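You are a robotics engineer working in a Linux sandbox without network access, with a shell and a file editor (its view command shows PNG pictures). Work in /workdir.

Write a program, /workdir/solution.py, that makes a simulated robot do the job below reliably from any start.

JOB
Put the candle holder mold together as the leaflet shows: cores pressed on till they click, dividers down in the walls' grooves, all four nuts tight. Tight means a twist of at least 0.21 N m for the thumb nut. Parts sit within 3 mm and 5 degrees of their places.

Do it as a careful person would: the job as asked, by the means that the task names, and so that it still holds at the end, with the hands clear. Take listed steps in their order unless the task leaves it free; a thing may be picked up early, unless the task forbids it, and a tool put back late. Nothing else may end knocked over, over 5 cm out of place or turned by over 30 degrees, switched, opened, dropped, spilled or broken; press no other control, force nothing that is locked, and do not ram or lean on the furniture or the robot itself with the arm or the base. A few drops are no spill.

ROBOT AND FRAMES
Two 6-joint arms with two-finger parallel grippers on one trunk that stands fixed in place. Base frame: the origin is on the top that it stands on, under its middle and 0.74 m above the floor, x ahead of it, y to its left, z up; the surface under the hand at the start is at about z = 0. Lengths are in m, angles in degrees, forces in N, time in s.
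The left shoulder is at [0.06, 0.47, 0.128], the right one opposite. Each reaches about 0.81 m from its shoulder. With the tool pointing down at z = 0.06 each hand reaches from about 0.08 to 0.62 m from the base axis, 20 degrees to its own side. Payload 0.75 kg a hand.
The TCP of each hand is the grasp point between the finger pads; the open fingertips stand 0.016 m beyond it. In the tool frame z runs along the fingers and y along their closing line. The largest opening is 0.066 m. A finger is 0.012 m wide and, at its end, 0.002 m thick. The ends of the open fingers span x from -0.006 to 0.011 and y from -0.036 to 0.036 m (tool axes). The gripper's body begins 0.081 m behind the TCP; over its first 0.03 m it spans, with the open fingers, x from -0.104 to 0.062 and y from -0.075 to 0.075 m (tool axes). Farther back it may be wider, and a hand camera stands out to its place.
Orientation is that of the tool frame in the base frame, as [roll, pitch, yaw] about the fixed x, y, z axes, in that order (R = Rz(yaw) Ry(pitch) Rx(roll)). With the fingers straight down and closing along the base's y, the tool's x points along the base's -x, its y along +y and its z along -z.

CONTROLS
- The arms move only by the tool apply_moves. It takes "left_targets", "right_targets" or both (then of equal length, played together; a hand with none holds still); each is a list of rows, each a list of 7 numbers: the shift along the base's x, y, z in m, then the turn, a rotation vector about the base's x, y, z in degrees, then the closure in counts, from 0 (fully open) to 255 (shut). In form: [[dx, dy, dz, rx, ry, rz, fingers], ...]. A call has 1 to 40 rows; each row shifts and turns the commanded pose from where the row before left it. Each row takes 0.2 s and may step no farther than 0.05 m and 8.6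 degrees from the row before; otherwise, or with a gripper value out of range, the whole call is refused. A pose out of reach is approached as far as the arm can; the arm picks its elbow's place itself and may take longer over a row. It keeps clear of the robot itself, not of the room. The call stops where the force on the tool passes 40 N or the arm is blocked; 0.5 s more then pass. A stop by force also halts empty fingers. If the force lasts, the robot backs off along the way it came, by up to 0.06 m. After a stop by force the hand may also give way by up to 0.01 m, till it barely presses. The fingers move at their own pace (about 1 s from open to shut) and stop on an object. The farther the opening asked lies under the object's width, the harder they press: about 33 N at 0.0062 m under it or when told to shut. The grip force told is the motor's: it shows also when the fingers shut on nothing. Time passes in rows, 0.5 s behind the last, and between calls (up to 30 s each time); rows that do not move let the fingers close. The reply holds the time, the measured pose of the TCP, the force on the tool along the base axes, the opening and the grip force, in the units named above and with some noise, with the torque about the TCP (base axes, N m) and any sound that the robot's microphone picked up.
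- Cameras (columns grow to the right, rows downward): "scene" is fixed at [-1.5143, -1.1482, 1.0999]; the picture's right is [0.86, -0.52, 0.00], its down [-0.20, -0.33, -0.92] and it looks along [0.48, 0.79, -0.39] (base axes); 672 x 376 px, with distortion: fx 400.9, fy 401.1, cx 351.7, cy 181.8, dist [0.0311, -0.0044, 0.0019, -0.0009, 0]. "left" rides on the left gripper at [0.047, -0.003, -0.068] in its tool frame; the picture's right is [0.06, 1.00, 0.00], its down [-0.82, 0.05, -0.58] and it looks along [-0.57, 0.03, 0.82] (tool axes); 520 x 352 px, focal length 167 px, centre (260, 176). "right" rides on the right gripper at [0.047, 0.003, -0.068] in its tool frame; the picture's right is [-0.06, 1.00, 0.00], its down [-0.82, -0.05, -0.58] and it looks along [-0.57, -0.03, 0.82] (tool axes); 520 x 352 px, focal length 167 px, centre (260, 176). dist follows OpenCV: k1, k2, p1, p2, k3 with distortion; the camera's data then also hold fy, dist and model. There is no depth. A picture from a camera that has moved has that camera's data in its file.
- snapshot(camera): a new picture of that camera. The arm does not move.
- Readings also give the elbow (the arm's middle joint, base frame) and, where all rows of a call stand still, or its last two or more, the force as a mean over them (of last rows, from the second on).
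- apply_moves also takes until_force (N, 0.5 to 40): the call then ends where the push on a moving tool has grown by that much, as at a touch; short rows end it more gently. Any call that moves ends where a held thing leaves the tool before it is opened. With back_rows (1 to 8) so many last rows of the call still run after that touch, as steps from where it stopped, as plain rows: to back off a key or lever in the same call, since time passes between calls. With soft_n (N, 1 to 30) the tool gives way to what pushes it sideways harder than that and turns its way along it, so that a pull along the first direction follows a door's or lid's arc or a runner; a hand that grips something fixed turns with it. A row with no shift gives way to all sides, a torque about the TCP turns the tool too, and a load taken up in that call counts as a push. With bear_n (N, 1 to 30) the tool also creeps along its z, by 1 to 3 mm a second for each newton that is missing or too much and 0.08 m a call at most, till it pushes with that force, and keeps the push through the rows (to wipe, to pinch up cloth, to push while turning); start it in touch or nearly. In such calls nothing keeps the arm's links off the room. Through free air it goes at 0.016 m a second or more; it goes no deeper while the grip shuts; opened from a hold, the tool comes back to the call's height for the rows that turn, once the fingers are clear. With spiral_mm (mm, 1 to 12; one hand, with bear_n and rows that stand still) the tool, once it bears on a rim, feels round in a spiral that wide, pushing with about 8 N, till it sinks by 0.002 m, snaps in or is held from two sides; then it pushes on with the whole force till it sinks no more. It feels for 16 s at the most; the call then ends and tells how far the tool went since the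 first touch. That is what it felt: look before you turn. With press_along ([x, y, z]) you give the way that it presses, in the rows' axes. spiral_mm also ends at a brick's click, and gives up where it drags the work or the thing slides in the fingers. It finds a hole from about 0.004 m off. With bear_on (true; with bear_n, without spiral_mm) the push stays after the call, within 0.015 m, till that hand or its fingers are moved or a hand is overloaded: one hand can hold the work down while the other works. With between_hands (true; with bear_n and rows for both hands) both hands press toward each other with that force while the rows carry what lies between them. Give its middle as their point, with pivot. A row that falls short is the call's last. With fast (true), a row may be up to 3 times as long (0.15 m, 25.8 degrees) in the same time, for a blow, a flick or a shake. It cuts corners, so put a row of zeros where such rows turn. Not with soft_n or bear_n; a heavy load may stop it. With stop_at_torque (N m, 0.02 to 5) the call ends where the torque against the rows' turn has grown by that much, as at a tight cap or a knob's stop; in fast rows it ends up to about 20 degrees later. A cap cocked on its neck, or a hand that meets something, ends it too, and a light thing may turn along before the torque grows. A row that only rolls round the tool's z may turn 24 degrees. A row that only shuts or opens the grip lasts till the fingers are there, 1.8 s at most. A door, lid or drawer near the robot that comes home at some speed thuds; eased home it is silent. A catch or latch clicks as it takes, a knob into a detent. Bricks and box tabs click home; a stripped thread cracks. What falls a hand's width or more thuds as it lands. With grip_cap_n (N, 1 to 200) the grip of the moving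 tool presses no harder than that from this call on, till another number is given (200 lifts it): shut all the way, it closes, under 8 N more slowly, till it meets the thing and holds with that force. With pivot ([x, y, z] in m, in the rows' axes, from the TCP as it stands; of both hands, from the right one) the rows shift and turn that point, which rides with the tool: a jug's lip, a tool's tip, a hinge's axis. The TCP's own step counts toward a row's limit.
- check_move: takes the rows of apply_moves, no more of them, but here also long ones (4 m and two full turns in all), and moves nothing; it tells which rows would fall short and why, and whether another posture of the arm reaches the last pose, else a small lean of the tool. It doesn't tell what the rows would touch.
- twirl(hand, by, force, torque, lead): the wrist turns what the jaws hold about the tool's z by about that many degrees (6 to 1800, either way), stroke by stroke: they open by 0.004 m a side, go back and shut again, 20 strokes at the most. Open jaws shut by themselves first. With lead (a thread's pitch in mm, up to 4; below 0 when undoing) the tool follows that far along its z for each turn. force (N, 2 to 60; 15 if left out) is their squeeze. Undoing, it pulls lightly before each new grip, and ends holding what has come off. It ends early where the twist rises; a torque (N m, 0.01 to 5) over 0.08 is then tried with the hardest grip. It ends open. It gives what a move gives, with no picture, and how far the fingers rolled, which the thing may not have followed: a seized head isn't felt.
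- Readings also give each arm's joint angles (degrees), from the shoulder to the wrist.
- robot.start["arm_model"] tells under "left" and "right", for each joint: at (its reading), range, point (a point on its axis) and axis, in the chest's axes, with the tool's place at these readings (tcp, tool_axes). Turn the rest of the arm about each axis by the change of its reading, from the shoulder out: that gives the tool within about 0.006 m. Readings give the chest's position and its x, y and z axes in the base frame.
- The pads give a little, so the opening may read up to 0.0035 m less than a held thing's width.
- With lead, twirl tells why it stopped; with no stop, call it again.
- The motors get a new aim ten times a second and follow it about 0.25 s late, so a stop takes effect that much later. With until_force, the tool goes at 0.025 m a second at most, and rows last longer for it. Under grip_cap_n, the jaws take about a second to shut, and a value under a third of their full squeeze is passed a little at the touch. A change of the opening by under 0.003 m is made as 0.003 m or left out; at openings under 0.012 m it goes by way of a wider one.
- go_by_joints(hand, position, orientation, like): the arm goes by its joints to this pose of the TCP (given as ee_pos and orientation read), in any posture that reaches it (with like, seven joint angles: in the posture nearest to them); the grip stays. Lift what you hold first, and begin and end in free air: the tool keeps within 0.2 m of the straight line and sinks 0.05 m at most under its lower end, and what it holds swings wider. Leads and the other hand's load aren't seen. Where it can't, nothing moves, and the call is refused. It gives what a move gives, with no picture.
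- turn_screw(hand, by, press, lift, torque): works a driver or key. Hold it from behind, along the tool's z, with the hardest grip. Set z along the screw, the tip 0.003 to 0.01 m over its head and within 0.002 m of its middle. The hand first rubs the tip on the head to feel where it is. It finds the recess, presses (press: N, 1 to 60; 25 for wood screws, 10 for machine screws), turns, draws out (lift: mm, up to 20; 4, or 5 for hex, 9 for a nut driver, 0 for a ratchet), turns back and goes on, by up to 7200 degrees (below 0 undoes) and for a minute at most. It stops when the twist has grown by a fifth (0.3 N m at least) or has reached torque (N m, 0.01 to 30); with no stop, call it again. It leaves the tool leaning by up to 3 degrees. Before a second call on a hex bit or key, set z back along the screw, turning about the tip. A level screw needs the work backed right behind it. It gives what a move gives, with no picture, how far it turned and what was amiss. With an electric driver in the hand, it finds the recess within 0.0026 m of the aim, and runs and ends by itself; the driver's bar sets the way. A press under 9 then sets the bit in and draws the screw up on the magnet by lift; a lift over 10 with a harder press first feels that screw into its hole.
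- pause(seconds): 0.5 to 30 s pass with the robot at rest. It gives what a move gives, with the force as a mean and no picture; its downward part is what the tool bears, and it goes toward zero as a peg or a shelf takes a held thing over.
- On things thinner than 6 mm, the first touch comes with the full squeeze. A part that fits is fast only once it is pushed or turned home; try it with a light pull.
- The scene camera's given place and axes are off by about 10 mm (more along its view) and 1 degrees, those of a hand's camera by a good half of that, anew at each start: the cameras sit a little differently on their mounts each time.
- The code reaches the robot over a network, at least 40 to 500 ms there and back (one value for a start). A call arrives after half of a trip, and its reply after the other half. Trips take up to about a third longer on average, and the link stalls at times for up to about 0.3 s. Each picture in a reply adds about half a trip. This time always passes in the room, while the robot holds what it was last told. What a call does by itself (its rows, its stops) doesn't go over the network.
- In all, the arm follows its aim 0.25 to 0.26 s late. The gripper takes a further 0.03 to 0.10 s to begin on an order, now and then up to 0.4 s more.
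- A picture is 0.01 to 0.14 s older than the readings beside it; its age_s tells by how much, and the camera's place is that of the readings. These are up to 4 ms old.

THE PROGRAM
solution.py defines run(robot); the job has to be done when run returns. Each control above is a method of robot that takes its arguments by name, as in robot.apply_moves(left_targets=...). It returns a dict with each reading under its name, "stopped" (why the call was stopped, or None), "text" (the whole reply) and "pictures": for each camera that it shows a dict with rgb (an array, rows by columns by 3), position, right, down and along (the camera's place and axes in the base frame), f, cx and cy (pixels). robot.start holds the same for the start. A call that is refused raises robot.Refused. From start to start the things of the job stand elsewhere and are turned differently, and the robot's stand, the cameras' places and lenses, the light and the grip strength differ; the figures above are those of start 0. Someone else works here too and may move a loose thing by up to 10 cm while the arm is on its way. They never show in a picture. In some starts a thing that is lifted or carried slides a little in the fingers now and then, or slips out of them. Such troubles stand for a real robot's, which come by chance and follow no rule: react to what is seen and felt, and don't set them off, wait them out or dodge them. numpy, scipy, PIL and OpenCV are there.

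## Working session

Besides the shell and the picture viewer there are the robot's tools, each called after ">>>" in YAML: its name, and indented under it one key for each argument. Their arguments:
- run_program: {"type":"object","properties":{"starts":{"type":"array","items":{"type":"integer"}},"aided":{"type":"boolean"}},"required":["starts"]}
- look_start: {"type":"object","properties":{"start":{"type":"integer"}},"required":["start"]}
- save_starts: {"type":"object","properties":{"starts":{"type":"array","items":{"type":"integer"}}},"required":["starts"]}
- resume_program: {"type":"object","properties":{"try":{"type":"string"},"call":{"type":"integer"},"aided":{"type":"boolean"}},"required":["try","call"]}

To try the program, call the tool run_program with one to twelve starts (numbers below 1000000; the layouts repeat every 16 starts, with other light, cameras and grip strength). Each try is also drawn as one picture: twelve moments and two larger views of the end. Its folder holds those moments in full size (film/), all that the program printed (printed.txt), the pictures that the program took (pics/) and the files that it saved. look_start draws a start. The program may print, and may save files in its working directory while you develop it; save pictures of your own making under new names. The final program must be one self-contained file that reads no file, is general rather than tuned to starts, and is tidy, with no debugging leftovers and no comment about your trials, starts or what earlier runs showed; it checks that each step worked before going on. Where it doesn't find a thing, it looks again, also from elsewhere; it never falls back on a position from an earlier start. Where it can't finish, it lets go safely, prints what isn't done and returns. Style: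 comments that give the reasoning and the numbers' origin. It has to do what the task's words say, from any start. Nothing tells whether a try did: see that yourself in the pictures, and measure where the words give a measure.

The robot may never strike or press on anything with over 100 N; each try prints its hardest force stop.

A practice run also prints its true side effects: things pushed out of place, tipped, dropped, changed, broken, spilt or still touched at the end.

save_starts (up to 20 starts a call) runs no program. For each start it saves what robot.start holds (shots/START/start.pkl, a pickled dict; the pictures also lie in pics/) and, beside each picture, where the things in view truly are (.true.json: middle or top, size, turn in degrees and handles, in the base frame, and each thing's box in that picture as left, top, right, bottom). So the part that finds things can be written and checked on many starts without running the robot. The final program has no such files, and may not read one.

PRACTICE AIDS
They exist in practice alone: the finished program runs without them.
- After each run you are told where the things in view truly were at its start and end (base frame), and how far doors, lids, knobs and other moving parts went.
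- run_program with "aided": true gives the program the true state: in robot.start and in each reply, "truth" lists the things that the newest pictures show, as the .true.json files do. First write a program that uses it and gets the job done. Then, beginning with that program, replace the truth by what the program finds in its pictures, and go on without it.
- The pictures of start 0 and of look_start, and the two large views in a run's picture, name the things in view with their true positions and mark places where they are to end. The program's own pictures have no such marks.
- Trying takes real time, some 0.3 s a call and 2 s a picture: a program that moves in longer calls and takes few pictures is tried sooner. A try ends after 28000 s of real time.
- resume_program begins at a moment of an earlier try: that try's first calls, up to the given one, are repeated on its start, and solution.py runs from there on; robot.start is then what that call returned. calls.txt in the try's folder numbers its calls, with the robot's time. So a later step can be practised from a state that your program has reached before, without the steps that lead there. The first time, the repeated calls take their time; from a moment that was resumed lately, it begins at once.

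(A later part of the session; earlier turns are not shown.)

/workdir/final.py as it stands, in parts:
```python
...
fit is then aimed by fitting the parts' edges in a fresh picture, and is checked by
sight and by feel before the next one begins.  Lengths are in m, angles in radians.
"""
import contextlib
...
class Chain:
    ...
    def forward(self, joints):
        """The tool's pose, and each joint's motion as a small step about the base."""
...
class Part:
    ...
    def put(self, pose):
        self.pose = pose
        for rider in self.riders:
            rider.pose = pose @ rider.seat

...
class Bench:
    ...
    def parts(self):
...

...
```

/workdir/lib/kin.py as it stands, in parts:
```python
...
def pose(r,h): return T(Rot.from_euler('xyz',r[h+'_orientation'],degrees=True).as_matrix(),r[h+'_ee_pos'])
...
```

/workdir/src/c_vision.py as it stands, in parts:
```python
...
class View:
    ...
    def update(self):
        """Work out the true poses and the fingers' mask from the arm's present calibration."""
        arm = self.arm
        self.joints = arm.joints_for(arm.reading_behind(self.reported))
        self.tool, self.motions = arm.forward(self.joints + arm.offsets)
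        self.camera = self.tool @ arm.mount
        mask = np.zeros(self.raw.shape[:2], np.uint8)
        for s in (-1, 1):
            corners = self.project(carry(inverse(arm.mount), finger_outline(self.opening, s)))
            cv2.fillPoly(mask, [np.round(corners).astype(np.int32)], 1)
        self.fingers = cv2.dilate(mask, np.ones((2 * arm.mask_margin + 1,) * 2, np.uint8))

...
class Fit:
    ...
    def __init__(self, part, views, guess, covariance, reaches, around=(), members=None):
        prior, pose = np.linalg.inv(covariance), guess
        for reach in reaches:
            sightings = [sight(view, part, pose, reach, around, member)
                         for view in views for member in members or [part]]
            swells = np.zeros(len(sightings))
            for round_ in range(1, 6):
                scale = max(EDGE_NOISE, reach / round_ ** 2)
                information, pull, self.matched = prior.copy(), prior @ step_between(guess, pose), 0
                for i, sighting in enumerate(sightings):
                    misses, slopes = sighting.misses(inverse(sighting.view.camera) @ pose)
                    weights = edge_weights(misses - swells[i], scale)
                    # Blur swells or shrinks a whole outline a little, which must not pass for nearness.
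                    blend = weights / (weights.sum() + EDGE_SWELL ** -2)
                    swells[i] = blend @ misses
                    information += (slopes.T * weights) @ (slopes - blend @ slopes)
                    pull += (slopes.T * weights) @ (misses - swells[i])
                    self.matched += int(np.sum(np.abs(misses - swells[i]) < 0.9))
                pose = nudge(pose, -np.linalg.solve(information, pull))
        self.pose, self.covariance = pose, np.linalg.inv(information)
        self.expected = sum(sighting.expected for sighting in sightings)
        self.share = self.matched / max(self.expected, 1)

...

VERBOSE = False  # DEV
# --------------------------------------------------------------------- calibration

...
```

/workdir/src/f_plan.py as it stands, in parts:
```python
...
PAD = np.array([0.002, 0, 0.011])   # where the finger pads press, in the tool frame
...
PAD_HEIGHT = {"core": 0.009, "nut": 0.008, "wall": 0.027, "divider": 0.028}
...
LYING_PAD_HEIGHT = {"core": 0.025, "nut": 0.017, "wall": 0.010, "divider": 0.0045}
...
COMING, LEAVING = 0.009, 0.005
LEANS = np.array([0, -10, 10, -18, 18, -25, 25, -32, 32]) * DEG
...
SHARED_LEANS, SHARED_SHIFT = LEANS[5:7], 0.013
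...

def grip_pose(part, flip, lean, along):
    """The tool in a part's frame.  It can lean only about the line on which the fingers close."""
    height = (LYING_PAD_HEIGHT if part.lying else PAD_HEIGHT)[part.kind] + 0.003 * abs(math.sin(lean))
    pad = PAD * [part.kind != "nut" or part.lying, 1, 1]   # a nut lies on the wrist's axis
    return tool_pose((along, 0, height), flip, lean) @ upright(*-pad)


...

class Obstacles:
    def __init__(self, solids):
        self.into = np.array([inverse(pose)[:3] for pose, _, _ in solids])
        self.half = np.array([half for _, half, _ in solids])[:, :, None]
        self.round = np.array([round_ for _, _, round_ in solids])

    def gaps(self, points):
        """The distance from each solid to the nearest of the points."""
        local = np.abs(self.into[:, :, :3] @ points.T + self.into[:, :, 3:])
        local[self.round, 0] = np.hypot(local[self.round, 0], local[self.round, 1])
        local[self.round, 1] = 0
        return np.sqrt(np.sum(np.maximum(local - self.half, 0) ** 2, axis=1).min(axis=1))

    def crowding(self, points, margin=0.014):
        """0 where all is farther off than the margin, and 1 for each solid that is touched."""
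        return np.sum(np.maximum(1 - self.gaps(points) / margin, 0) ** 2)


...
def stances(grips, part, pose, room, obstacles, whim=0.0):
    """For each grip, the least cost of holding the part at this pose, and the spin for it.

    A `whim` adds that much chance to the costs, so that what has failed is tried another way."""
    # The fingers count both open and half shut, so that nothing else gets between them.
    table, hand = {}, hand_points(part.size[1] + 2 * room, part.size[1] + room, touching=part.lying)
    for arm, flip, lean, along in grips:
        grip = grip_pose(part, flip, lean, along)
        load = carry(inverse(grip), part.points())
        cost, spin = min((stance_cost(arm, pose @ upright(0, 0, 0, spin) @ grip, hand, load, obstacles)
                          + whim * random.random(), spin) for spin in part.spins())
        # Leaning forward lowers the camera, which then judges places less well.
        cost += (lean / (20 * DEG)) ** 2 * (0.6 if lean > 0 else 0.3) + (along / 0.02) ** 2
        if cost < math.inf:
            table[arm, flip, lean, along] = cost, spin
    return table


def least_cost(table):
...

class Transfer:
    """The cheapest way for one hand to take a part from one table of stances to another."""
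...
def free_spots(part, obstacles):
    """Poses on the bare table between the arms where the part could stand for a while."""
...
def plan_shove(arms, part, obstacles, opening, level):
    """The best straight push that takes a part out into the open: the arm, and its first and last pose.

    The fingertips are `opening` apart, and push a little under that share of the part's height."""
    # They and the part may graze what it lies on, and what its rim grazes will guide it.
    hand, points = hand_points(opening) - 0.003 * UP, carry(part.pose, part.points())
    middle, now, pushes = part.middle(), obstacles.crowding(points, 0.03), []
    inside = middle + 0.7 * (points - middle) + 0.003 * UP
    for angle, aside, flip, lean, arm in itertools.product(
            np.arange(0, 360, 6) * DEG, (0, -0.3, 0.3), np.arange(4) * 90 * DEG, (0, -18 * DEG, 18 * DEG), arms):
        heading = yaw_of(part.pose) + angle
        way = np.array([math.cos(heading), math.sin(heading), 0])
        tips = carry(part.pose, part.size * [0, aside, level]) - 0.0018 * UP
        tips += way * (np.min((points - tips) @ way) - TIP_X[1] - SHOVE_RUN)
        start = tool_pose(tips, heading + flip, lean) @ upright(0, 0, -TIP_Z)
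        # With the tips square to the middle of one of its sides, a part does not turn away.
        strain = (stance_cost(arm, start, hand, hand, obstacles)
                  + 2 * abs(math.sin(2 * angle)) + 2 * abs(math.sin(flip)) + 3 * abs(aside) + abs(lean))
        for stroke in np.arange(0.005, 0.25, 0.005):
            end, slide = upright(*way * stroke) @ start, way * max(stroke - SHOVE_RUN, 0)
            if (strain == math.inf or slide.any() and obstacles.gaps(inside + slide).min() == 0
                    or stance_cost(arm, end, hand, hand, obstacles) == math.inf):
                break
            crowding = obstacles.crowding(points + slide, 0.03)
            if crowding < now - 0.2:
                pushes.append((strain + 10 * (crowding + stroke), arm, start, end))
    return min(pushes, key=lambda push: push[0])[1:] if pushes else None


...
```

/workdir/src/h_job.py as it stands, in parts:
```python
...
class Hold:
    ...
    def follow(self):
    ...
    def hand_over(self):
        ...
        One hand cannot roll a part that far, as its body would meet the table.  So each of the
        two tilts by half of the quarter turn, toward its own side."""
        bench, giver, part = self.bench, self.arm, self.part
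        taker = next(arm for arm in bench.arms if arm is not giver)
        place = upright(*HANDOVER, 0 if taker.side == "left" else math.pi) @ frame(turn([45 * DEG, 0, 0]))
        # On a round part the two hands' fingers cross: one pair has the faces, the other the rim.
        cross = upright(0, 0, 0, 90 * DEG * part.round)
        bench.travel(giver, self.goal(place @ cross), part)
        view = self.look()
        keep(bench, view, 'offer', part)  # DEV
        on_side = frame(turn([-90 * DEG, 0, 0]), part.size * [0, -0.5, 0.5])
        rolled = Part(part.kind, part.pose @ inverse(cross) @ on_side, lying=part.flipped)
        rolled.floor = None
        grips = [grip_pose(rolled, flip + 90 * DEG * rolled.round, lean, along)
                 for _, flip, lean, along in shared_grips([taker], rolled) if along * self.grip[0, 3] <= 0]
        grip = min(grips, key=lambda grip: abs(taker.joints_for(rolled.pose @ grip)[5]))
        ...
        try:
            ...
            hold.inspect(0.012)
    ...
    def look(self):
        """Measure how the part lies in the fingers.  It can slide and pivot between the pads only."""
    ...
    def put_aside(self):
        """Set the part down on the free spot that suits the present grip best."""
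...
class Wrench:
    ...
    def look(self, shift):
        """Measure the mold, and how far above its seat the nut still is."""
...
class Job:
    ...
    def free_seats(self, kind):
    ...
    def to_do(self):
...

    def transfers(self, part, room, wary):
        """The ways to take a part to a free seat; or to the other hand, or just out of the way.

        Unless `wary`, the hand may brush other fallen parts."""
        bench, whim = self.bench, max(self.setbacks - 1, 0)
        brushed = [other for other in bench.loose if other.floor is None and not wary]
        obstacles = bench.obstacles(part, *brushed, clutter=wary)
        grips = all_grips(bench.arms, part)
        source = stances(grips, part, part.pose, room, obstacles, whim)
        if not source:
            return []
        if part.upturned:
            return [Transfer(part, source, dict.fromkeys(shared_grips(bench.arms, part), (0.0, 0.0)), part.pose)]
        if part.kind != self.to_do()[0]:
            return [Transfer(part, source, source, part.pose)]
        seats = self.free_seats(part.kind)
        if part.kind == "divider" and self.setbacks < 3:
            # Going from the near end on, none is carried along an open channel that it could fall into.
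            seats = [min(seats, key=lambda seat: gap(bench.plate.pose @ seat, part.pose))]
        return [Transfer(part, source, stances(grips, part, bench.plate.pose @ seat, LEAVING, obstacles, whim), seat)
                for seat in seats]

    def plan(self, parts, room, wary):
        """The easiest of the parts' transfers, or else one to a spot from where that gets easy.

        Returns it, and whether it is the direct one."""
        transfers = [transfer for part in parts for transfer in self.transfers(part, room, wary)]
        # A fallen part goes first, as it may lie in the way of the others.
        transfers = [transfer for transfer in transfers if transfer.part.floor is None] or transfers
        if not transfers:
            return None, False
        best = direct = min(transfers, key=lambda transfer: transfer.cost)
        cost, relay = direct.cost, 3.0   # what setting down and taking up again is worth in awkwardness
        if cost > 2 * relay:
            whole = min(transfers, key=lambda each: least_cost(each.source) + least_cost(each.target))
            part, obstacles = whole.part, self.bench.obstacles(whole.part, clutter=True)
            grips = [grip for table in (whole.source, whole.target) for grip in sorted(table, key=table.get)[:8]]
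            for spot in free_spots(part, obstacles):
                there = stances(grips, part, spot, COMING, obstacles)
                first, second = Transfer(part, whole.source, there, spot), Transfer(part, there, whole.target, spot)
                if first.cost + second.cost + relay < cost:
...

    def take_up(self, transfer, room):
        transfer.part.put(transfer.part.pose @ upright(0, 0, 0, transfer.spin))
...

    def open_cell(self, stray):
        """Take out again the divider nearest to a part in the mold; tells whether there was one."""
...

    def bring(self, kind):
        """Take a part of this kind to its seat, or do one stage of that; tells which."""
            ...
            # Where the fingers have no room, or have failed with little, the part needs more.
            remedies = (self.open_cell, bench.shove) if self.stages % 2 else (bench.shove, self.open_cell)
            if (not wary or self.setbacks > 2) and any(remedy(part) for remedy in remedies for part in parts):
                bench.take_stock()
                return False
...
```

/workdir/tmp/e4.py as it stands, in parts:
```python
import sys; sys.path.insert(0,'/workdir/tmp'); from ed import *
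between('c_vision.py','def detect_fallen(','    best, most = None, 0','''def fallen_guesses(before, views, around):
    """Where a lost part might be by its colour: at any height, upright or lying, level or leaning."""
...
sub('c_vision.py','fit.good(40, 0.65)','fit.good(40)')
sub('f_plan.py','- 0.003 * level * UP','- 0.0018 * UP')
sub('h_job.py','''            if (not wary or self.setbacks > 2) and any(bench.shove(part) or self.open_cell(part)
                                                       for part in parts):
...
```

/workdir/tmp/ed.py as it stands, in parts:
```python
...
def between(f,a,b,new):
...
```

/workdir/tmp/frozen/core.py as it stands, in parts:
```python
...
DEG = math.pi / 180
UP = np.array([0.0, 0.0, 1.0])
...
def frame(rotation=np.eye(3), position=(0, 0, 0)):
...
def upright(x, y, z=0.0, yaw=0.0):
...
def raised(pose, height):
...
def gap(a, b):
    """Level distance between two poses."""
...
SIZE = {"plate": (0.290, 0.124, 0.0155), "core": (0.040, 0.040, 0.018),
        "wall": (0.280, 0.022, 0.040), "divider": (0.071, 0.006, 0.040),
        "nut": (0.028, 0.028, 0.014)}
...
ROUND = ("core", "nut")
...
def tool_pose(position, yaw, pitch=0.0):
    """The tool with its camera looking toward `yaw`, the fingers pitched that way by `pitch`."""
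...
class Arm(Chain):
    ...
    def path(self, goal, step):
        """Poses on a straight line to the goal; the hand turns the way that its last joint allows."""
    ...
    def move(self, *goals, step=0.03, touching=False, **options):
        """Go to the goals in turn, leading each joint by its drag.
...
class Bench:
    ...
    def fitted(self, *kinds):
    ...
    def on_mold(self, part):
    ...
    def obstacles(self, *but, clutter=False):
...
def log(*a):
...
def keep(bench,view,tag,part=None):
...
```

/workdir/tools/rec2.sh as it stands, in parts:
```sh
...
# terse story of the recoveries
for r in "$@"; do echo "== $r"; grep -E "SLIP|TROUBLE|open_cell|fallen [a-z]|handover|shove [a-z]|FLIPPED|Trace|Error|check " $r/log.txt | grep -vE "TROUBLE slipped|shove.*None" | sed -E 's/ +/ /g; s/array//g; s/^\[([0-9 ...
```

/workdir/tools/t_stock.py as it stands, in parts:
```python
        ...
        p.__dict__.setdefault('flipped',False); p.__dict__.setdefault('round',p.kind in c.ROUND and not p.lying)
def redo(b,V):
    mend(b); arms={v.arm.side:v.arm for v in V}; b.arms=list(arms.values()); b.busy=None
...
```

```bash
cd /workdir; cat > tmp/e5.py <<'EOF'
import sys; sys.path.insert(0,'/workdir/tmp'); from ed import *
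between('f_plan.py','def grip_pose(','class Obstacles:','''def grip_pose(part, flip, lean, along, shallow):
    """The tool in a part's frame.  It can lean only about the line on which the fingers close."""
    height = part.size[2] - 0.001 if shallow else (LYING_PAD_HEIGHT if part.lying else PAD_HEIGHT)[part.kind]
    pad = PAD * [part.kind != "nut" or part.lying, 1, 1]   # a nut lies on the wrist's axis
    return tool_pose((along, 0, height + 0.003 * abs(math.sin(lean))), flip, lean) @ upright(*-pad)


def all_grips(arms, part, shallow=False):
    """The ways to hold a part: arm, flip, lean, shift along it, and whether by its very top.

    The last two are for a part that does not stand free."""
    flips = (0.0, math.pi) if part.lying or part.kind == "wall" else (0.0,)
    shifts = {"wall": 1, "divider": 2}.get(part.kind, 0) * (part.lying or part.floor is None)
    return list(itertools.product(arms, flips, LEANS, np.arange(-shifts, shifts + 1) * SHARED_SHIFT, [shallow]))


def shared_grips(arms, part):
    """The grips that leave room on a part for the other hand."""
    leans = LEANS[:1] if part.kind in ROUND else SHARED_LEANS
    return [(arm, flip, lean, -SHARED_SHIFT * np.sign(lean * math.cos(flip)), False)
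            for arm, flip, lean in itertools.product(arms, (0.0, math.pi), leans)]


''')
sub('f_plan.py','''    for arm, flip, lean, along in grips:
        grip = grip_pose(part, flip, lean, along)''','''    for arm, flip, lean, along, shallow in grips:
        grip = grip_pose(part, flip, lean, along, shallow)''')
sub('f_plan.py','table[arm, flip, lean, along] = cost, spin','table[arm, flip, lean, along, shallow] = cost, spin')
sub('f_plan.py','''    # They and the part may graze what it lies on, and what its rim grazes will guide it.
''','''    # They may graze what the part lies on.  It rides over what is low, and what its rim grazes guides it.
''')
sub('f_plan.py','''    inside = middle + 0.7 * (points - middle) + 0.003 * UP
''','''    inside = middle + 0.7 * np.maximum(points - middle, [-1, -1, 0]) + 0.003 * UP
''')
sub('h_job.py','''        grips = [grip_pose(rolled, flip + 90 * DEG * rolled.round, lean, along)
                 for _, flip, lean, along in shared_grips([taker], rolled) if along * self.grip[0, 3] <= 0]''','''        grips = [grip_pose(rolled, flip + 90 * DEG * rolled.round, lean, along, False)
                 for _, flip, lean, along, _ in shared_grips([taker], rolled) if along * self.grip[0, 3] <= 0]''')
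between('h_job.py','    def open_cell(self, stray):','    def bring(self, kind):','''    def fish_out(self, part):
        """Lift a part out of the mold by its very top, and put it aside; tells whether there was a way."""
        bench = self.bench
        for room in (COMING, 0.004, 0.002):
            source = stances(all_grips(bench.arms, part, shallow=True), part, part.pose, room, bench.obstacles(part))
            if source:
                log('plan', part.kind, '- fish_out', room)  # DEV
                if self.take_up(Transfer(part, source, source, part.pose), room):
                    if part not in bench.loose:
                        bench.plate.riders.remove(part)
                        bench.loose.append(part)
                    self.hold.arm.move(raised(self.hold.arm.tool, SIZE["wall"][2]), step=0.004, touching=True)
                    self.hold.follow()
                    self.hold.put_aside()
                self.hold = None
                return True
        return False

    def open_cell(self, stray):
        """Take out again the divider nearest to a part in the mold; tells whether there was one."""
        dividers = sorted(self.bench.fitted("divider"), key=lambda divider: gap(divider.pose, stray.pose))
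        return any(self.fish_out(divider) for divider in dividers)

    def loosen(self, part):
        """Do something for a part at which the fingers have no room; tells whether anything could be done."""
        remedies = [self.bench.shove]
        if self.bench.on_mold(part):
            # The last two take turns, so that one that does not help cannot hold up the other.
            remedies = [self.fish_out] + [self.bench.shove, self.open_cell][::-1 if self.stages % 2 else 1]
        return any(remedy(part) for remedy in remedies)

''')
sub('h_job.py','''            remedies = (self.open_cell, bench.shove) if self.stages % 2 else (bench.shove, self.open_cell)
            if (not wary or self.setbacks > 2) and any(remedy(part) for remedy in remedies for part in parts):
''','''            if (not wary or self.setbacks > 2) and any(self.loosen(part) for part in parts):
''')
EOF
python3 tmp/e5.py; sh tools/build.sh; sed -i 's/^def redo(b,V):/def redo(b,V):\n    for v in V: v.arm.__dict__.setdefault("dazzled",False); v.__dict__.setdefault("burnt",v.raw.min(axis=2)>c.CLIPPED)/' tools/t_stock.py; sed -i 's/open_cell|fallen/fish_out|fallen/; s/s\/plan divider - \/\//s\/plan ([a-z]+) - \/\\1 \//' tools/rec2.sh
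(timeout 560 python3 tools/t_next.py 032_start92:401 032_start92:647 032_start92:794 032_start92:981 032_start93:309 032_start93:404 032_start95:439 > tmp/o1.txt 2>&1 &  timeout 560 python3 tools/t_next.py 032_start96:584 032_start96:347 032_start99:548 032_start99:748 032_start99:800 032_start99:955  032_start98:660 > tmp/o2.txt 2>&1; wait); cat tmp/o1.txt tmp/o2.txt | sed -E 's/ +/ /g; s/array//g' | cut -c1-130 | grep -v "None$"
```

```text
032_start92 365 ['divider lying True floor None tilt 23/87 err [-3. 2. -0.]']
 plan divider - fish_out 0.009
 0s
032_start92 611 ['nut lying True floor None tilt 42/132 err [-2. 2. 0.]']
 plan divider - fish_out 0.009
 6s
032_start92 757 ['nut lying False floor None tilt 0/0 err [-1. 2. -0.]']
 plan nut - fish_out 0.004
 0s
032_start92 944 ['nut lying False floor None tilt 1/0 err [-1. 1. -0.]']
 T no divider is in sight that a hand could bring to its place
 5s
032_start93 273 ['divider lying True floor None tilt 27/83 err [ 0. 2. -0.]']
 plan shove divider 0.5 ('left', ([183.88, -81.19, 55.14]), ([355.11, 79.76, 55.14]))
 7s
032_start93 367 ['divider lying True floor None tilt 27/83 err [1. 2. 0.]']
 plan shove divider 0.5 ('right', ([256.1 , -13.07, 56.18]), ([ 78.13, -181.45, 56.18]))
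 7s
032_start95 403 ['nut lying False floor None tilt 2/0 err [-2. -0. 0.]']
 plan nut - fish_out 0.004
 0s
032_start96 548 ['nut lying False floor None tilt 2/0 err [ 1. -3. -0.]']
 plan nut - fish_out 0.004
 0s
032_start96 311 ['nut lying False floor None tilt 1/0 err [ 0. -3. -0.]']
 plan nut - fish_out 0.002
 0s
032_start99 511 ['nut lying False floor None tilt 1/180 err [3. 2. 0.]']
 plan nut - fish_out 0.004
 1s
032_start99 711 []
 plan divider - fish_out 0.009
 8s
032_start99 763 []
 plan divider - fish_out 0.009
 4s
032_start99 918 []
 plan divider - fish_out 0.009
 5s
032_start98 624 ['nut lying False floor None tilt 1/180 err [ 6. -2. -0.]']
 plan nut - fish_out 0.004
 1s
```

```bash
cd /workdir; cat > tmp/e6.py <<'EOF'
import sys; sys.path.insert(0,'/workdir/tmp'); from ed import *
between('h_job.py','    def loosen(self, part):','    def bring(self, kind):','''    def loosen(self, part):
        """Do something about a part that is hemmed in; tells whether anything could be done."""
        bench = self.bench
        remedies = [self.fish_out, bench.shove, self.open_cell] if bench.on_mold(part) else [bench.shove]
        if self.stages + self.setbacks > 3:
            random.shuffle(remedies)   # or one that does not help would hold up the others
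        return any(remedy(part) for remedy in remedies)

''')
sub('c_vision.py','VERBOSE = False  # DEV\n','VERBOSE = False  # DEV\n')
sub('a_geometry.py','''sight and by feel before the next one begins.  Lengths are in m, angles in radians.
''','''sight and by feel before the next one begins.  When a part has been moved or has slipped,
the table is surveyed anew; a fallen part is freed, and stood up by passing it from hand
to hand.  Lengths are in m, angles in radians.
''')
EOF
python3 tmp/e6.py; sh tools/build.sh; awk 'length>108{print FILENAME":"FNR": "length}' final.py | wc -l; awk 'length>100' final.py | wc -l;  awk 'length>110{print FNR": "$0}' final.py; cat > tools/unused.py <<'EOF'
import ast,collections,sys
src=open('/workdir/final.py').read(); T=ast.parse(src)
loads=collections.Counter(n.id for n in ast.walk(T) if isinstance(n,ast.Name) and isinstance(n.ctx,ast.Load))
attrs=collections.Counter(n.attr for n in ast.walk(T) if isinstance(n,ast.Attribute) and isinstance(n.ctx,ast.Load))
for n in ast.walk(T):
    if isinstance(n,(ast.FunctionDef,ast.ClassDef)) and not loads[n.name] and not attrs[n.name] and not n.name.startswith('__'): print('unused def',n.name)
    if isinstance(n,ast.Attribute) and isinstance(n.ctx,ast.Store) and not attrs[n.attr]: print('unused attr',n.attr)
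    if isinstance(n,ast.FunctionDef):
        L={m.id for m in ast.walk(n) if isinstance(m,ast.Name) and isinstance(m.ctx,ast.Load)}
        S={m.id for m in ast.walk(n) if isinstance(m,ast.Name) and isinstance(m.ctx,ast.Store)}|{a.arg for a in n.args.args}
        for s in S-L-{'_','self','_eye'}: print('unused local',n.name,s)
for n in T.body:
    if isinstance(n,ast.Assign):
        for m in ast.walk(n):
            if isinstance(m,ast.Name) and isinstance(m.ctx,ast.Store) and not loads[m.id]: print('unused global',m.id)
import builtins
defined={n.name for n in ast.walk(T) if isinstance(n,(ast.FunctionDef,ast.ClassDef))}|{n.id for n in ast.walk(T) if isinstance(n,ast.Name) and isinstance(n.ctx,ast.Store)}|{a.arg for a in ast.walk(T) if isinstance(a,ast.arg)}|set(dir(builtins))|{'np','cv2','math','copy','random','itertools','contextlib','refusal','setback'}
print('undefined',set(loads)-defined)
EOF
python3 tools/unused.py; grep -n -i -E "dev|log\(|trial|start [0-9]|run [0-9]" final.py | head
```

```text
15
88
1132:     return list(itertools.product(arms, flips, LEANS, np.arange(-shifts, shifts + 1) * SHARED_SHIFT, [shallow]))
1227:             np.arange(0, 360, 6) * DEG, (0, -0.3, 0.3), np.arange(4) * 90 * DEG, (0, -18 * DEG, 18 * DEG), arms):
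1880:             return [Transfer(part, source, dict.fromkeys(shared_grips(bench.arms, part), (0.0, 0.0)), part.pose)]
1887:         return [Transfer(part, source, stances(grips, part, bench.plate.pose @ seat, LEAVING, obstacles, whim), seat)
1904:             grips = [grip for table in (whole.source, whole.target) for grip in sorted(table, key=table.get)[:8]]
1907:                 first, second = Transfer(part, whole.source, there, spot), Transfer(part, there, whole.target, spot)
1921:             source = stances(all_grips(bench.arms, part, shallow=True), part, part.pose, room, bench.obstacles(part))
unused local hand_over view
unused attr motions
unused attr covariance
undefined set()
79:    """Covariance of a pose from its standard deviations."""
499:        return found, offsets - EDGE_BIAS * np.tanh(2 * np.log(inner / outer))
```

```bash
cd /workdir; cat > tmp/e7.py <<'EOF'
import sys; sys.path.insert(0,'/workdir/tmp'); from ed import *
sub('h_job.py','''        view = self.look()
        keep(bench, view, 'offer', part)  # DEV
''','''        self.look()
''')
sub('c_vision.py','self.tool, self.motions = arm.forward(self.joints + arm.offsets)','self.tool = arm.forward(self.joints + arm.offsets)[0]')
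sub('c_vision.py','''        self.pose, self.covariance = pose, np.linalg.inv(information)
''','''        self.pose = pose
        self.covariance = np.linalg.inv(information)  # DEV
''')
sub('h_job.py','''        view = self.look()
        keep(bench, view, 'spot')  # DEV
''','''        self.look()
''')
sub('f_plan.py','''    return list(itertools.product(arms, flips, LEANS, np.arange(-shifts, shifts + 1) * SHARED_SHIFT, [shallow]))
''','''    alongs = np.arange(-shifts, shifts + 1) * SHARED_SHIFT
    return list(itertools.product(arms, flips, LEANS, alongs, [shallow]))
''')
sub('f_plan.py','''            np.arange(0, 360, 6) * DEG, (0, -0.3, 0.3), np.arange(4) * 90 * DEG, (0, -18 * DEG, 18 * DEG), arms):''','''            np.arange(60) * 6 * DEG, (0, -0.3, 0.3), np.arange(4) * 90 * DEG, np.radians([0, -18, 18]), arms):''')
between('h_job.py','    def transfers(self, part, room, wary):','    def take_up(','''    def transfers(self, part, room, wary):
        """The ways to take a part to a free seat; or to the other hand, or just out of the way.

        Unless `wary`, the hand may brush other fallen parts."""
        bench, whim = self.bench, max(self.setbacks - 1, 0)
        brushed = [other for other in bench.loose if other.floor is None and not wary]
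        obstacles = bench.obstacles(part, *brushed, clutter=wary)
        grips = all_grips(bench.arms, part)
        source = stances(grips, part, part.pose, room, obstacles, whim)
        if not source:
            return []
        if part.upturned:
            offers = dict.fromkeys(shared_grips(bench.arms, part), (0.0, 0.0))
            return [Transfer(part, source, offers, part.pose)]
        if part.kind != self.to_do()[0]:
            return [Transfer(part, source, source, part.pose)]
        seats = self.free_seats(part.kind)
        if part.kind == "divider" and self.setbacks < 3:
            # Going from the near end on, none is carried along an open channel that it could fall into.
            seats = [min(seats, key=lambda seat: gap(bench.plate.pose @ seat, part.pose))]
        targets = [stances(grips, part, bench.plate.pose @ seat, LEAVING, obstacles, whim) for seat in seats]
        return [Transfer(part, source, target, seat) for target, seat in zip(targets, seats)]

    def plan(self, parts, room, wary):
        """The easiest of the parts' transfers, or else one to a spot from where that gets easy.

        Returns it, and whether it is the direct one."""
        transfers = [transfer for part in parts for transfer in self.transfers(part, room, wary)]
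        # A fallen part goes first, as it may lie in the way of the others.
        transfers = [transfer for transfer in transfers if transfer.part.floor is None] or transfers
        if not transfers:
            return None, False
        best = direct = min(transfers, key=lambda transfer: transfer.cost)
        cost, relay = direct.cost, 3.0   # what setting down and taking up again is worth in awkwardness
        if cost > 2 * relay:
            whole = min(transfers, key=lambda each: least_cost(each.source) + least_cost(each.target))
            part, source, target = whole.part, whole.source, whole.target
            obstacles = self.bench.obstacles(part, clutter=True)
            grips = sorted(source, key=source.get)[:8] + sorted(target, key=target.get)[:8]
            for spot in free_spots(part, obstacles):
                there = stances(grips, part, spot, COMING, obstacles)
                first, second = Transfer(part, source, there, spot), Transfer(part, there, target, spot)
                if first.cost + second.cost + relay < cost:
                    best, cost = first, first.cost + second.cost + relay
        log('plan', best.part.kind, best.arm.side, 'direct' if best is direct else 'relay', round(cost, 1), 'from', best.part.pose[:2, 3] * 1e3, 'to', best.place[:2, 3] * 1e3, 'lean', round(math.asin(best.grip[0, 2]) / DEG), 'room', room) if cost < math.inf else 0  # DEV
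        return (best if cost < math.inf else None), best is direct

''')
sub('h_job.py','''        bench = self.bench
        for room in (COMING, 0.004, 0.002):
            source = stances(all_grips(bench.arms, part, shallow=True), part, part.pose, room, bench.obstacles(part))
''','''        bench = self.bench
        grips = all_grips(bench.arms, part, shallow=True)
        for room in (COMING, 0.004, 0.002):
            source = stances(grips, part, part.pose, room, bench.obstacles(part))
''')
EOF
python3 tmp/e7.py; sh tools/build.sh; awk 'length>110{print FNR": "$0}' final.py; python3 tools/unused.py; grep -n "motions" lib/dev.py tools/*.py | head -3; python3 tools/t_next.py 032_start96:584 | cut -c1-100; (nice python3 tools/t_stock.py $(ls runs | grep -E "^02[78]") > tmp/st1.txt 2>&1 &)
```

```text
undefined set()
032_start96 548 ['nut lying False floor None tilt 2/0 err [ 1. -3. -0.]']
     plan nut - fish_out 0.004
     0s
```

>>> run_program:
  starts: [100,101,102,103,104,105,106,107]
  aided: true

```text
start 100: the program ran to its end; ended at 2595 s after 1139 calls; force stops 0; side effects: none; picture: runs/033_start100/film.png
truly, at the start (base frame, m): mold base plate middle [0.226, 0.068, 0.038], turned -11.0 degrees; grooved mold wall middle [0.332, 0.239, 0.02], turned -159.0 degrees; grooved mold wall middle [0.452, 0.377, 0.02], turned -169.0 degrees; mold divider middle [0.271, -0.205, 0.026], turned -90.0 degrees; mold divider middle [0.307, -0.205, 0.026], turned -90.0 degrees; mold divider middle [0.343, -0.205, 0.026], turned -90.0 degrees; mold divider middle [0.379, -0.205, 0.026], turned -90.0 degrees; round mold core middle [0.42, -0.149, 0.009], turned 88.0 degrees; round mold core middle [0.476, 0.093, 0.009],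 turned 35.0 degrees; round mold core middle [0.242, -0.118, 0.009], turned 0.0 degrees; thumb nut middle [0.514, -0.233, 0.007], turned -30.0 degrees; thumb nut middle [0.399, -0.308, 0.007], turned -117.0 degrees; thumb nut middle [0.408, -0.401, 0.007], turned -21.0 degrees; leaflet middle [0.64, 0.028, 0.133], turned -92.0 degrees; large mixing cup middle [0.62, -0.44, 0.054], turned 131.0 degrees; large mixing cup middle [0.67, -0.36, 0.054], turned -86.0 degrees
truly, at the end (base frame, m): mold base plate middle [0.226, 0.068, 0.038], turned -11.0 degrees; grooved mold wall middle [0.217, 0.026, 0.037], turned -11.0 degrees; grooved mold wall middle [0.233, 0.111, 0.037], turned 169.0 degrees; mold divider middle [0.124, 0.087, 0.037], turned -101.0 degrees; mold divider middle [0.192, 0.076, 0.037], turned -101.0 degrees; mold divider middle [0.26, 0.062, 0.037], turned -101.0 degrees; mold divider middle [0.327, 0.049, 0.037], turned 79.0 degrees; round mold core middle [0.294, 0.055, 0.026], turned -71.0 degrees; round mold core middle [0.226, 0.068, 0.026], turned -148.0 degrees; round mold core middle [0.158, 0.081, 0.026], turned -110.0 degrees; thumb nut middle [0.34, 0.003, 0.071], turned 82.0 degrees; thumb nut middle [0.356, 0.087, 0.071], turned -137.0 degrees; thumb nut middle [0.112, 0.133, 0.071], turned -119.0 degrees; thumb nut middle [0.096, 0.05, 0.071], turned -34.0 degrees; poured mosaic piece middle [0.26, 0.504, 0.008], turned -120.0 degrees; poured mosaic piece middle [0.366, 0.506, 0.008], turned -75.0 degrees
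The mold is together, and all four nuts are tight.

start 101: the program ran to its end; ended at 1760 s after 716 calls; force stops 0; side effects: none; picture: runs/033_start101/film.png
truly, at the start (base frame, m): mold base plate middle [0.33, -0.01, 0.038], turned -91.0 degrees; grooved mold wall middle [0.358, 0.218, 0.02], turned -177.0 degrees; grooved mold wall middle [0.413, 0.314, 0.02], turned -174.0 degrees; mold divider middle [0.271, -0.255, 0.026], turned -90.0 degrees; mold divider middle [0.307, -0.255, 0.026], turned -90.0 degrees; mold divider middle [0.343, -0.255, 0.026], turned -90.0 degrees; mold divider middle [0.379, -0.255, 0.026], turned -90.0 degrees; round mold core middle [0.469, 0.078, 0.009], turned 5.0 degrees; round mold core middle [0.476, 0.012, 0.009], turned -31.0 degrees; round mold core middle [0.484, 0.154, 0.009], turned -160.0 degrees; thumb nut middle [0.33, -0.365, 0.007], turned -37.0 degrees; thumb nut middle [0.47, -0.227, 0.007], turned -17.0 degrees; thumb nut middle [0.418, -0.395, 0.007], turned 80.0 degrees; thumb nut middle [0.185, -0.058, 0.007], turned 51.0 degrees; leaflet middle [0.638, -0.059, 0.133], turned -91.0 degrees
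truly, at the end (base frame, m): mold base plate middle [0.33, -0.009, 0.038], turned -90.0 degrees; grooved mold wall middle [0.373, -0.009, 0.037], turned 90.0 degrees; grooved mold wall middle [0.287, -0.009, 0.037], turned -91.0 degrees; mold divider middle [0.331, -0.044, 0.037], turned 180.0 degrees; mold divider middle [0.332, 0.094, 0.037], turned 180.0 degrees; mold divider middle [0.331, 0.026, 0.037], turned -1.0 degrees; mold divider middle [0.328, -0.113, 0.037], turned 180.0 degrees; round mold core middle [0.33, 0.06, 0.026], turned 120.0 degrees; round mold core middle [0.329, -0.078, 0.026], turned -108.0 degrees; round mold core middle [0.33, -0.009, 0.026], turned 77.0 degrees; thumb nut middle [0.373, 0.114, 0.071], turned -40.0 degrees; thumb nut middle [0.371, -0.134, 0.071], turned -76.0 degrees; thumb nut middle [0.288, 0.115, 0.071], turned 29.0 degrees; thumb nut middle [0.286, -0.133, 0.071], turned 62.0 degrees; poured mosaic piece middle [0.26, 0.454, 0.008], turned -120.0 degrees; poured mosaic piece middle [0.26, 0.555, 0.008], turned -20.0 degrees
The mold is together, and all four nuts are tight.

start 102: the program ran to its end; ended at 3431 s after 1331 calls; force stops 0; side effects: none; picture: runs/033_start102/film.png
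truly, at the start (base frame, m): mold base plate middle [0.321, 0.018, 0.038], turned -83.0 degrees; grooved mold wall middle [0.394, 0.21, 0.02], turned -177.0 degrees; grooved mold wall middle [0.388, 0.304, 0.02], turned 8.0 degrees; mold divider middle [0.271, -0.255, 0.026], turned -90.0 degrees; mold divider middle [0.307, -0.255, 0.026], turned -90.0 degrees; mold divider middle [0.343, -0.255, 0.026], turned -90.0 degrees; mold divider middle [0.379, -0.255, 0.026], turned -90.0 degrees; round mold core middle [0.446, 0.116, 0.009], turned -32.0 degrees; round mold core middle [0.53, -0.33, 0.009], turned 150.0 degrees; round mold core middle [0.463, -0.033, 0.009], turned 114.0 degrees; thumb nut middle [0.093, -0.186, 0.007], turned -155.0 degrees; thumb nut middle [0.443, -0.167, 0.007], turned 114.0 degrees; thumb nut middle [0.198, -0.073, 0.007], turned 87.0 degrees; thumb nut middle [0.269, -0.457, 0.007], turned -40.0 degrees; leaflet middle [0.621, -0.038, 0.133], turned -88.0 degrees; large mixing cup middle [0.67, -0.41, 0.054], turned -86.0 degrees
truly, at the end (base frame, m): mold base plate middle [0.321, 0.018, 0.038], turned -84.0 degrees; grooved mold wall middle [0.363, 0.023, 0.037], turned 96.0 degrees; grooved mold wall middle [0.278, 0.013, 0.037], turned -84.0 degrees; mold divider middle [0.332, -0.085, 0.037], turned -173.0 degrees; mold divider middle [0.316, 0.052, 0.037], turned 7.0 degrees; mold divider middle [0.311, 0.121, 0.037], turned -173.0 degrees; mold divider middle [0.323, -0.017, 0.037], turned 7.0 degrees; round mold core middle [0.313, 0.086, 0.026], turned -30.0 degrees; round mold core middle [0.328, -0.051, 0.026], turned 174.0 degrees; round mold core middle [0.321, 0.018, 0.026], turned -142.0 degrees; thumb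 nut middle [0.349, 0.146, 0.071], turned 36.0 degrees; thumb nut middle [0.377, -0.101, 0.071], turned 54.0 degrees; thumb nut middle [0.265, 0.136, 0.071], turned 120.0 degrees; thumb nut middle [0.292, -0.11, 0.071], turned 55.0 degrees; poured mosaic piece middle [0.26, 0.454, 0.008], turned -120.0 degrees; poured mosaic piece middle [0.26, 0.555, 0.008], turned -20.0 degrees
The mold is together, and all four nuts are tight.

start 103: the program ran to its end; ended at 2010 s after 887 calls; force stops 0; side effects: none; picture: runs/033_start103/film.png
truly, at the start (base frame, m): mold base plate middle [0.364, -0.036, 0.038], turned -99.0 degrees; grooved mold wall middle [0.231, 0.154, 0.02], turned -2.0 degrees; grooved mold wall middle [0.525, 0.297, 0.02], turned -169.0 degrees; mold divider middle [0.271, -0.255, 0.026], turned -90.0 degrees; mold divider middle [0.307, -0.255, 0.026], turned -90.0 degrees; mold divider middle [0.343, -0.255, 0.026], turned -90.0 degrees; mold divider middle [0.379, -0.255, 0.026], turned -90.0 degrees; round mold core middle [0.214, -0.099, 0.009], turned -179.0 degrees; round mold core middle [0.498, 0.21, 0.009], turned -63.0 degrees; round mold core middle [0.106, -0.089, 0.009], turned 163.0 degrees; thumb nut middle [0.493, 0.094, 0.007], turned 158.0 degrees; thumb nut middle [0.166, -0.365, 0.007], turned 138.0 degrees; thumb nut middle [0.357, -0.386, 0.007], turned 121.0 degrees; poured mosaic piece middle [0.366, 0.456, 0.008], turned -75.0 degrees; poured mosaic piece middle [0.463, 0.456, 0.008], turned -140.0 degrees; poured mosaic piece middle [0.367, 0.557, 0.008], turned -50.0 degrees
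truly, at the end (base frame, m): mold base plate middle [0.364, -0.035, 0.038], turned -99.0 degrees; grooved mold wall middle [0.321, -0.029, 0.037], turned -99.0 degrees; grooved mold wall middle [0.406, -0.042, 0.037], turned 81.0 degrees; mold divider middle [0.359, -0.07, 0.037], turned 171.0 degrees; mold divider middle [0.378, 0.068, 0.037], turned -9.0 degrees; mold divider middle [0.37, -0.002, 0.037], turned -9.0 degrees; mold divider middle [0.347, -0.137, 0.037], turned 171.0 degrees; round mold core middle [0.354, -0.104, 0.026], turned 179.0 degrees; round mold core middle [0.374, 0.033, 0.026], turned 20.0 degrees; round mold core middle [0.364, -0.035, 0.026], turned 133.0 degrees; thumb nut middle [0.424, 0.081, 0.071], turned -118.0 degrees; thumb nut middle [0.303, -0.152, 0.071], turned 1.0 degrees; thumb nut middle [0.34, 0.094, 0.071], turned -61.0 degrees; thumb nut middle [0.387, -0.164, 0.071], turned -152.0 degrees; poured mosaic piece middle [0.26, 0.454, 0.008], turned -120.0 degrees; poured mosaic piece middle [0.366, 0.456, 0.008], turned -75.0 degrees
The mold is together, and all four nuts are tight.

start 104: the program ran to its end; ended at 2661 s after 1080 calls; force stops 0; side effects: none; picture: runs/033_start104/film.png
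truly, at the start (base frame, m): mold base plate middle [0.19, 0.069, 0.038], turned -90.0 degrees; grooved mold wall middle [0.458, 0.238, 0.02], turned 0.0 degrees; grooved mold wall middle [0.251, 0.317, 0.02], turned -166.0 degrees; mold divider middle [0.221, -0.205, 0.026], turned -90.0 degrees; mold divider middle [0.257, -0.205, 0.026], turned -90.0 degrees; mold divider middle [0.293, -0.205, 0.026], turned -90.0 degrees; mold divider middle [0.329, -0.205, 0.026], turned -90.0 degrees; round mold core middle [0.376, -0.015, 0.009], turned -74.0 degrees; round mold core middle [0.145, -0.174, 0.009], turned 143.0 degrees; round mold core middle [0.378, 0.052, 0.009], turned -79.0 degrees; thumb nut middle [0.36, -0.116, 0.007], turned 68.0 degrees; thumb nut middle [0.384, -0.253, 0.007], turned -163.0 degrees; thumb nut middle [0.325, -0.296, 0.007], turned 44.0 degrees; thumb nut middle [0.401, -0.171, 0.007], turned -120.0 degrees; leaflet middle [0.569, -0.021, 0.133], turned -94.0 degrees; large mixing cup middle [0.57, -0.44, 0.054], turned 131.0 degrees
truly, at the end (base frame, m): mold base plate middle [0.19, 0.069, 0.038], turned -90.0 degrees; grooved mold wall middle [0.147, 0.07, 0.037], turned -90.0 degrees; grooved mold wall middle [0.233, 0.07, 0.037], turned 90.0 degrees; mold divider middle [0.19, 0.036, 0.037], turned -180.0 degrees; mold divider middle [0.188, 0.173, 0.037], turned 0.0 degrees; mold divider middle [0.189, 0.105, 0.037], turned 0.0 degrees; mold divider middle [0.189, -0.034, 0.037], turned 0.0 degrees; round mold core middle [0.19, 0.069, 0.026], turned 46.0 degrees; round mold core middle [0.19, 0.0, 0.026], turned 144.0 degrees; round mold core middle [0.19, 0.138, 0.026], turned -97.0 degrees; thumb nut middle [0.147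, 0.193, 0.071], turned 117.0 degrees; thumb nut middle [0.232, 0.193, 0.071], turned 121.0 degrees; thumb nut middle [0.148, -0.055, 0.071], turned 107.0 degrees; thumb nut middle [0.233, -0.055, 0.071], turned -131.0 degrees; poured mosaic piece middle [0.21, 0.504, 0.008], turned -120.0 degrees; poured mosaic piece middle [0.21, 0.605, 0.008], turned -20.0 degrees
The mold is together, and all four nuts are tight.

start 105: the program ran to its end; ended at 2348 s after 887 calls; force stops 0; side effects: none; picture: runs/033_start105/film.png
truly, at the start (base frame, m): mold base plate middle [0.319, -0.002, 0.038], turned -84.0 degrees; grooved mold wall middle [0.287, 0.289, 0.02], turned -180.0 degrees; grooved mold wall middle [0.369, 0.391, 0.02], turned 178.0 degrees; mold divider middle [0.221, -0.205, 0.026], turned -90.0 degrees; mold divider middle [0.257, -0.205, 0.026], turned -90.0 degrees; mold divider middle [0.293, -0.205, 0.026], turned -90.0 degrees; mold divider middle [0.329, -0.205, 0.026], turned -90.0 degrees; round mold core middle [0.433, 0.225, 0.009], turned -140.0 degrees; round mold core middle [0.393, -0.219, 0.009], turned 148.0 degrees; round mold core middle [0.442, -0.104, 0.009], turned 46.0 degrees; thumb nut middle [0.292, -0.351, 0.007], turned 90.0 degrees; thumb nut middle [0.1, -0.076, 0.007], turned 176.0 degrees; thumb nut middle [0.147, -0.304, 0.007], turned 68.0 degrees; thumb nut middle [0.4, -0.309, 0.007], turned -26.0 degrees; large mixing cup middle [0.57, -0.44, 0.054], turned 131.0 degrees; large mixing cup middle [0.62, -0.36, 0.054], turned -86.0 degrees
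truly, at the end (base frame, m): mold base plate middle [0.319, -0.002, 0.038], turned -84.0 degrees; grooved mold wall middle [0.362, 0.003, 0.037], turned 96.0 degrees; grooved mold wall middle [0.277, -0.007, 0.037], turned -84.0 degrees; mold divider middle [0.33, -0.105, 0.037], turned -173.0 degrees; mold divider middle [0.316, 0.033, 0.037], turned 6.0 degrees; mold divider middle [0.309, 0.101, 0.037], turned -174.0 degrees; mold divider middle [0.322, -0.037, 0.037], turned -174.0 degrees; round mold core middle [0.312, 0.066, 0.026], turned -72.0 degrees; round mold core middle [0.327, -0.071, 0.026], turned 68.0 degrees; round mold core middle [0.319, -0.002, 0.026], turned -83.0 degrees; thumb nut middle [0.309, -0.001, 0.042], turned 89.0 degrees; thumb nut middle [0.375, -0.121, 0.071], turned -40.0 degrees; thumb nut middle [0.291, -0.13, 0.071], turned 113.0 degrees; poured mosaic piece middle [0.21, 0.504, 0.008], turned -120.0 degrees; poured mosaic piece middle [0.316, 0.506, 0.008], turned -75.0 degrees; poured mosaic piece middle [0.317, 0.607, 0.008], turned -50.0 degrees
Not done: 1 nut(s) not fitted.  Last trouble: no nut is in sight that a hand could bring to its place.

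start 106: the program ran to its end; ended at 2256 s after 941 calls; force stops 0; side effects: none; picture: runs/033_start106/film.png
truly, at the start (base frame, m): mold base plate middle [0.306, 0.067, 0.038], turned -85.0 degrees; grooved mold wall middle [0.35, 0.276, 0.02], turned -176.0 degrees; grooved mold wall middle [0.314, 0.349, 0.02], turned -170.0 degrees; mold divider middle [0.221, -0.205, 0.026], turned -90.0 degrees; mold divider middle [0.257, -0.205, 0.026], turned -90.0 degrees; mold divider middle [0.293, -0.205, 0.026], turned -90.0 degrees; mold divider middle [0.329, -0.205, 0.026], turned -90.0 degrees; round mold core middle [0.425, 0.168, 0.009], turned -99.0 degrees; round mold core middle [0.426, -0.128, 0.009], turned -151.0 degrees; round mold core middle [0.44, -0.335, 0.009], turned -104.0 degrees; thumb nut middle [0.327, -0.123, 0.007], turned -122.0 degrees; thumb nut middle [0.45, -0.222, 0.007], turned -74.0 degrees; thumb nut middle [0.431, 0.079, 0.007], turned 165.0 degrees; thumb nut middle [0.377, -0.311, 0.007], turned 177.0 degrees; leaflet middle [0.584, 0.03, 0.133], turned -90.0 degrees; large mixing cup middle [0.62, -0.36, 0.054], turned -86.0 degrees
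truly, at the end (base frame, m): mold base plate middle [0.305, 0.066, 0.038], turned -85.0 degrees; grooved mold wall middle [0.262, 0.063, 0.037], turned -85.0 degrees; grooved mold wall middle [0.348, 0.07, 0.037], turned 95.0 degrees; mold divider middle [0.307, 0.033, 0.037], turned -175.0 degrees; mold divider middle [0.303, 0.1, 0.037], turned 5.0 degrees; mold divider middle [0.298, 0.169, 0.037], turned -175.0 degrees; mold divider middle [0.313, -0.037, 0.037], turned -175.0 degrees; round mold core middle [0.305, 0.066, 0.026], turned 1.0 degrees; round mold core middle [0.31, -0.003, 0.026], turned 144.0 degrees; round mold core middle [0.299, 0.135, 0.026], turned -69.0 degrees; thumb nut middle [0.273, -0.061, 0.071], turned 162.0 degrees; thumb nut middle [0.357, -0.054, 0.071], turned -128.0 degrees; thumb nut middle [0.337, 0.193, 0.071], turned 101.0 degrees; thumb nut middle [0.252, 0.186, 0.071], turned -41.0 degrees; poured mosaic piece middle [0.21, 0.504, 0.008], turned -120.0 degrees; poured mosaic piece middle [0.316, 0.506, 0.008], turned -75.0 degrees
The mold is together, and all four nuts are tight.

start 107: the program ran to its end; ended at 1530 s after 691 calls; force stops 0; side effects: none; picture: runs/033_start107/film.png
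truly, at the start (base frame, m): mold base plate middle [0.31, 0.082, 0.038], turned 96.0 degrees; grooved mold wall middle [0.414, 0.112, 0.02], turned 90.0 degrees; grooved mold wall middle [0.207, 0.287, 0.02], turned -172.0 degrees; mold divider middle [0.221, -0.205, 0.026], turned -90.0 degrees; mold divider middle [0.257, -0.205, 0.026], turned -90.0 degrees; mold divider middle [0.293, -0.205, 0.026], turned -90.0 degrees; mold divider middle [0.329, -0.205, 0.026], turned -90.0 degrees; round mold core middle [0.299, 0.389, 0.009], turned 120.0 degrees; round mold core middle [0.165, -0.006, 0.009], turned 136.0 degrees; round mold core middle [0.368, -0.147, 0.009], turned 1.0 degrees; thumb nut middle [0.064, -0.122, 0.007], turned 139.0 degrees; thumb nut middle [0.454, -0.167, 0.007], turned -131.0 degrees; thumb nut middle [0.335, -0.305, 0.007], turned 114.0 degrees; thumb nut middle [0.164, -0.238, 0.007], turned 172.0 degrees; poured mosaic piece middle [0.413, 0.506, 0.008], turned -140.0 degrees; poured mosaic piece middle [0.316, 0.506, 0.008], turned -75.0 degrees
truly, at the end (base frame, m): mold base plate middle [0.309, 0.082, 0.038], turned 96.0 degrees; grooved mold wall middle [0.351, 0.086, 0.037], turned 96.0 degrees; grooved mold wall middle [0.267, 0.077, 0.037], turned -84.0 degrees; mold divider middle [0.32, -0.021, 0.037], turned -174.0 degrees; mold divider middle [0.305, 0.116, 0.037], turned 6.0 degrees; mold divider middle [0.312, 0.047, 0.037], turned -174.0 degrees; round mold core middle [0.309, 0.082, 0.026], turned 79.0 degrees; round mold core middle [0.317, 0.013, 0.026], turned 65.0 degrees; thumb nut middle [0.28, -0.046, 0.071], turned 177.0 degrees; thumb nut middle [0.365, -0.037, 0.071], turned -20.0 degrees;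 poured mosaic piece middle [0.21, 0.504, 0.008], turned -120.0 degrees; poured mosaic piece middle [0.316, 0.506, 0.008], turned -75.0 degrees; poured mosaic piece middle [0.413, 0.506, 0.008], turned -140.0 degrees; poured mosaic piece middle [0.317, 0.607, 0.008], turned -50.0 degrees; poured mosaic piece middle [0.412, 0.608, 0.008], turned -55.0 degrees; large mixing cup middle [0.57, -0.44, 0.054], turned 131.0 degrees
The mold is together, and all four nuts are tight.
```

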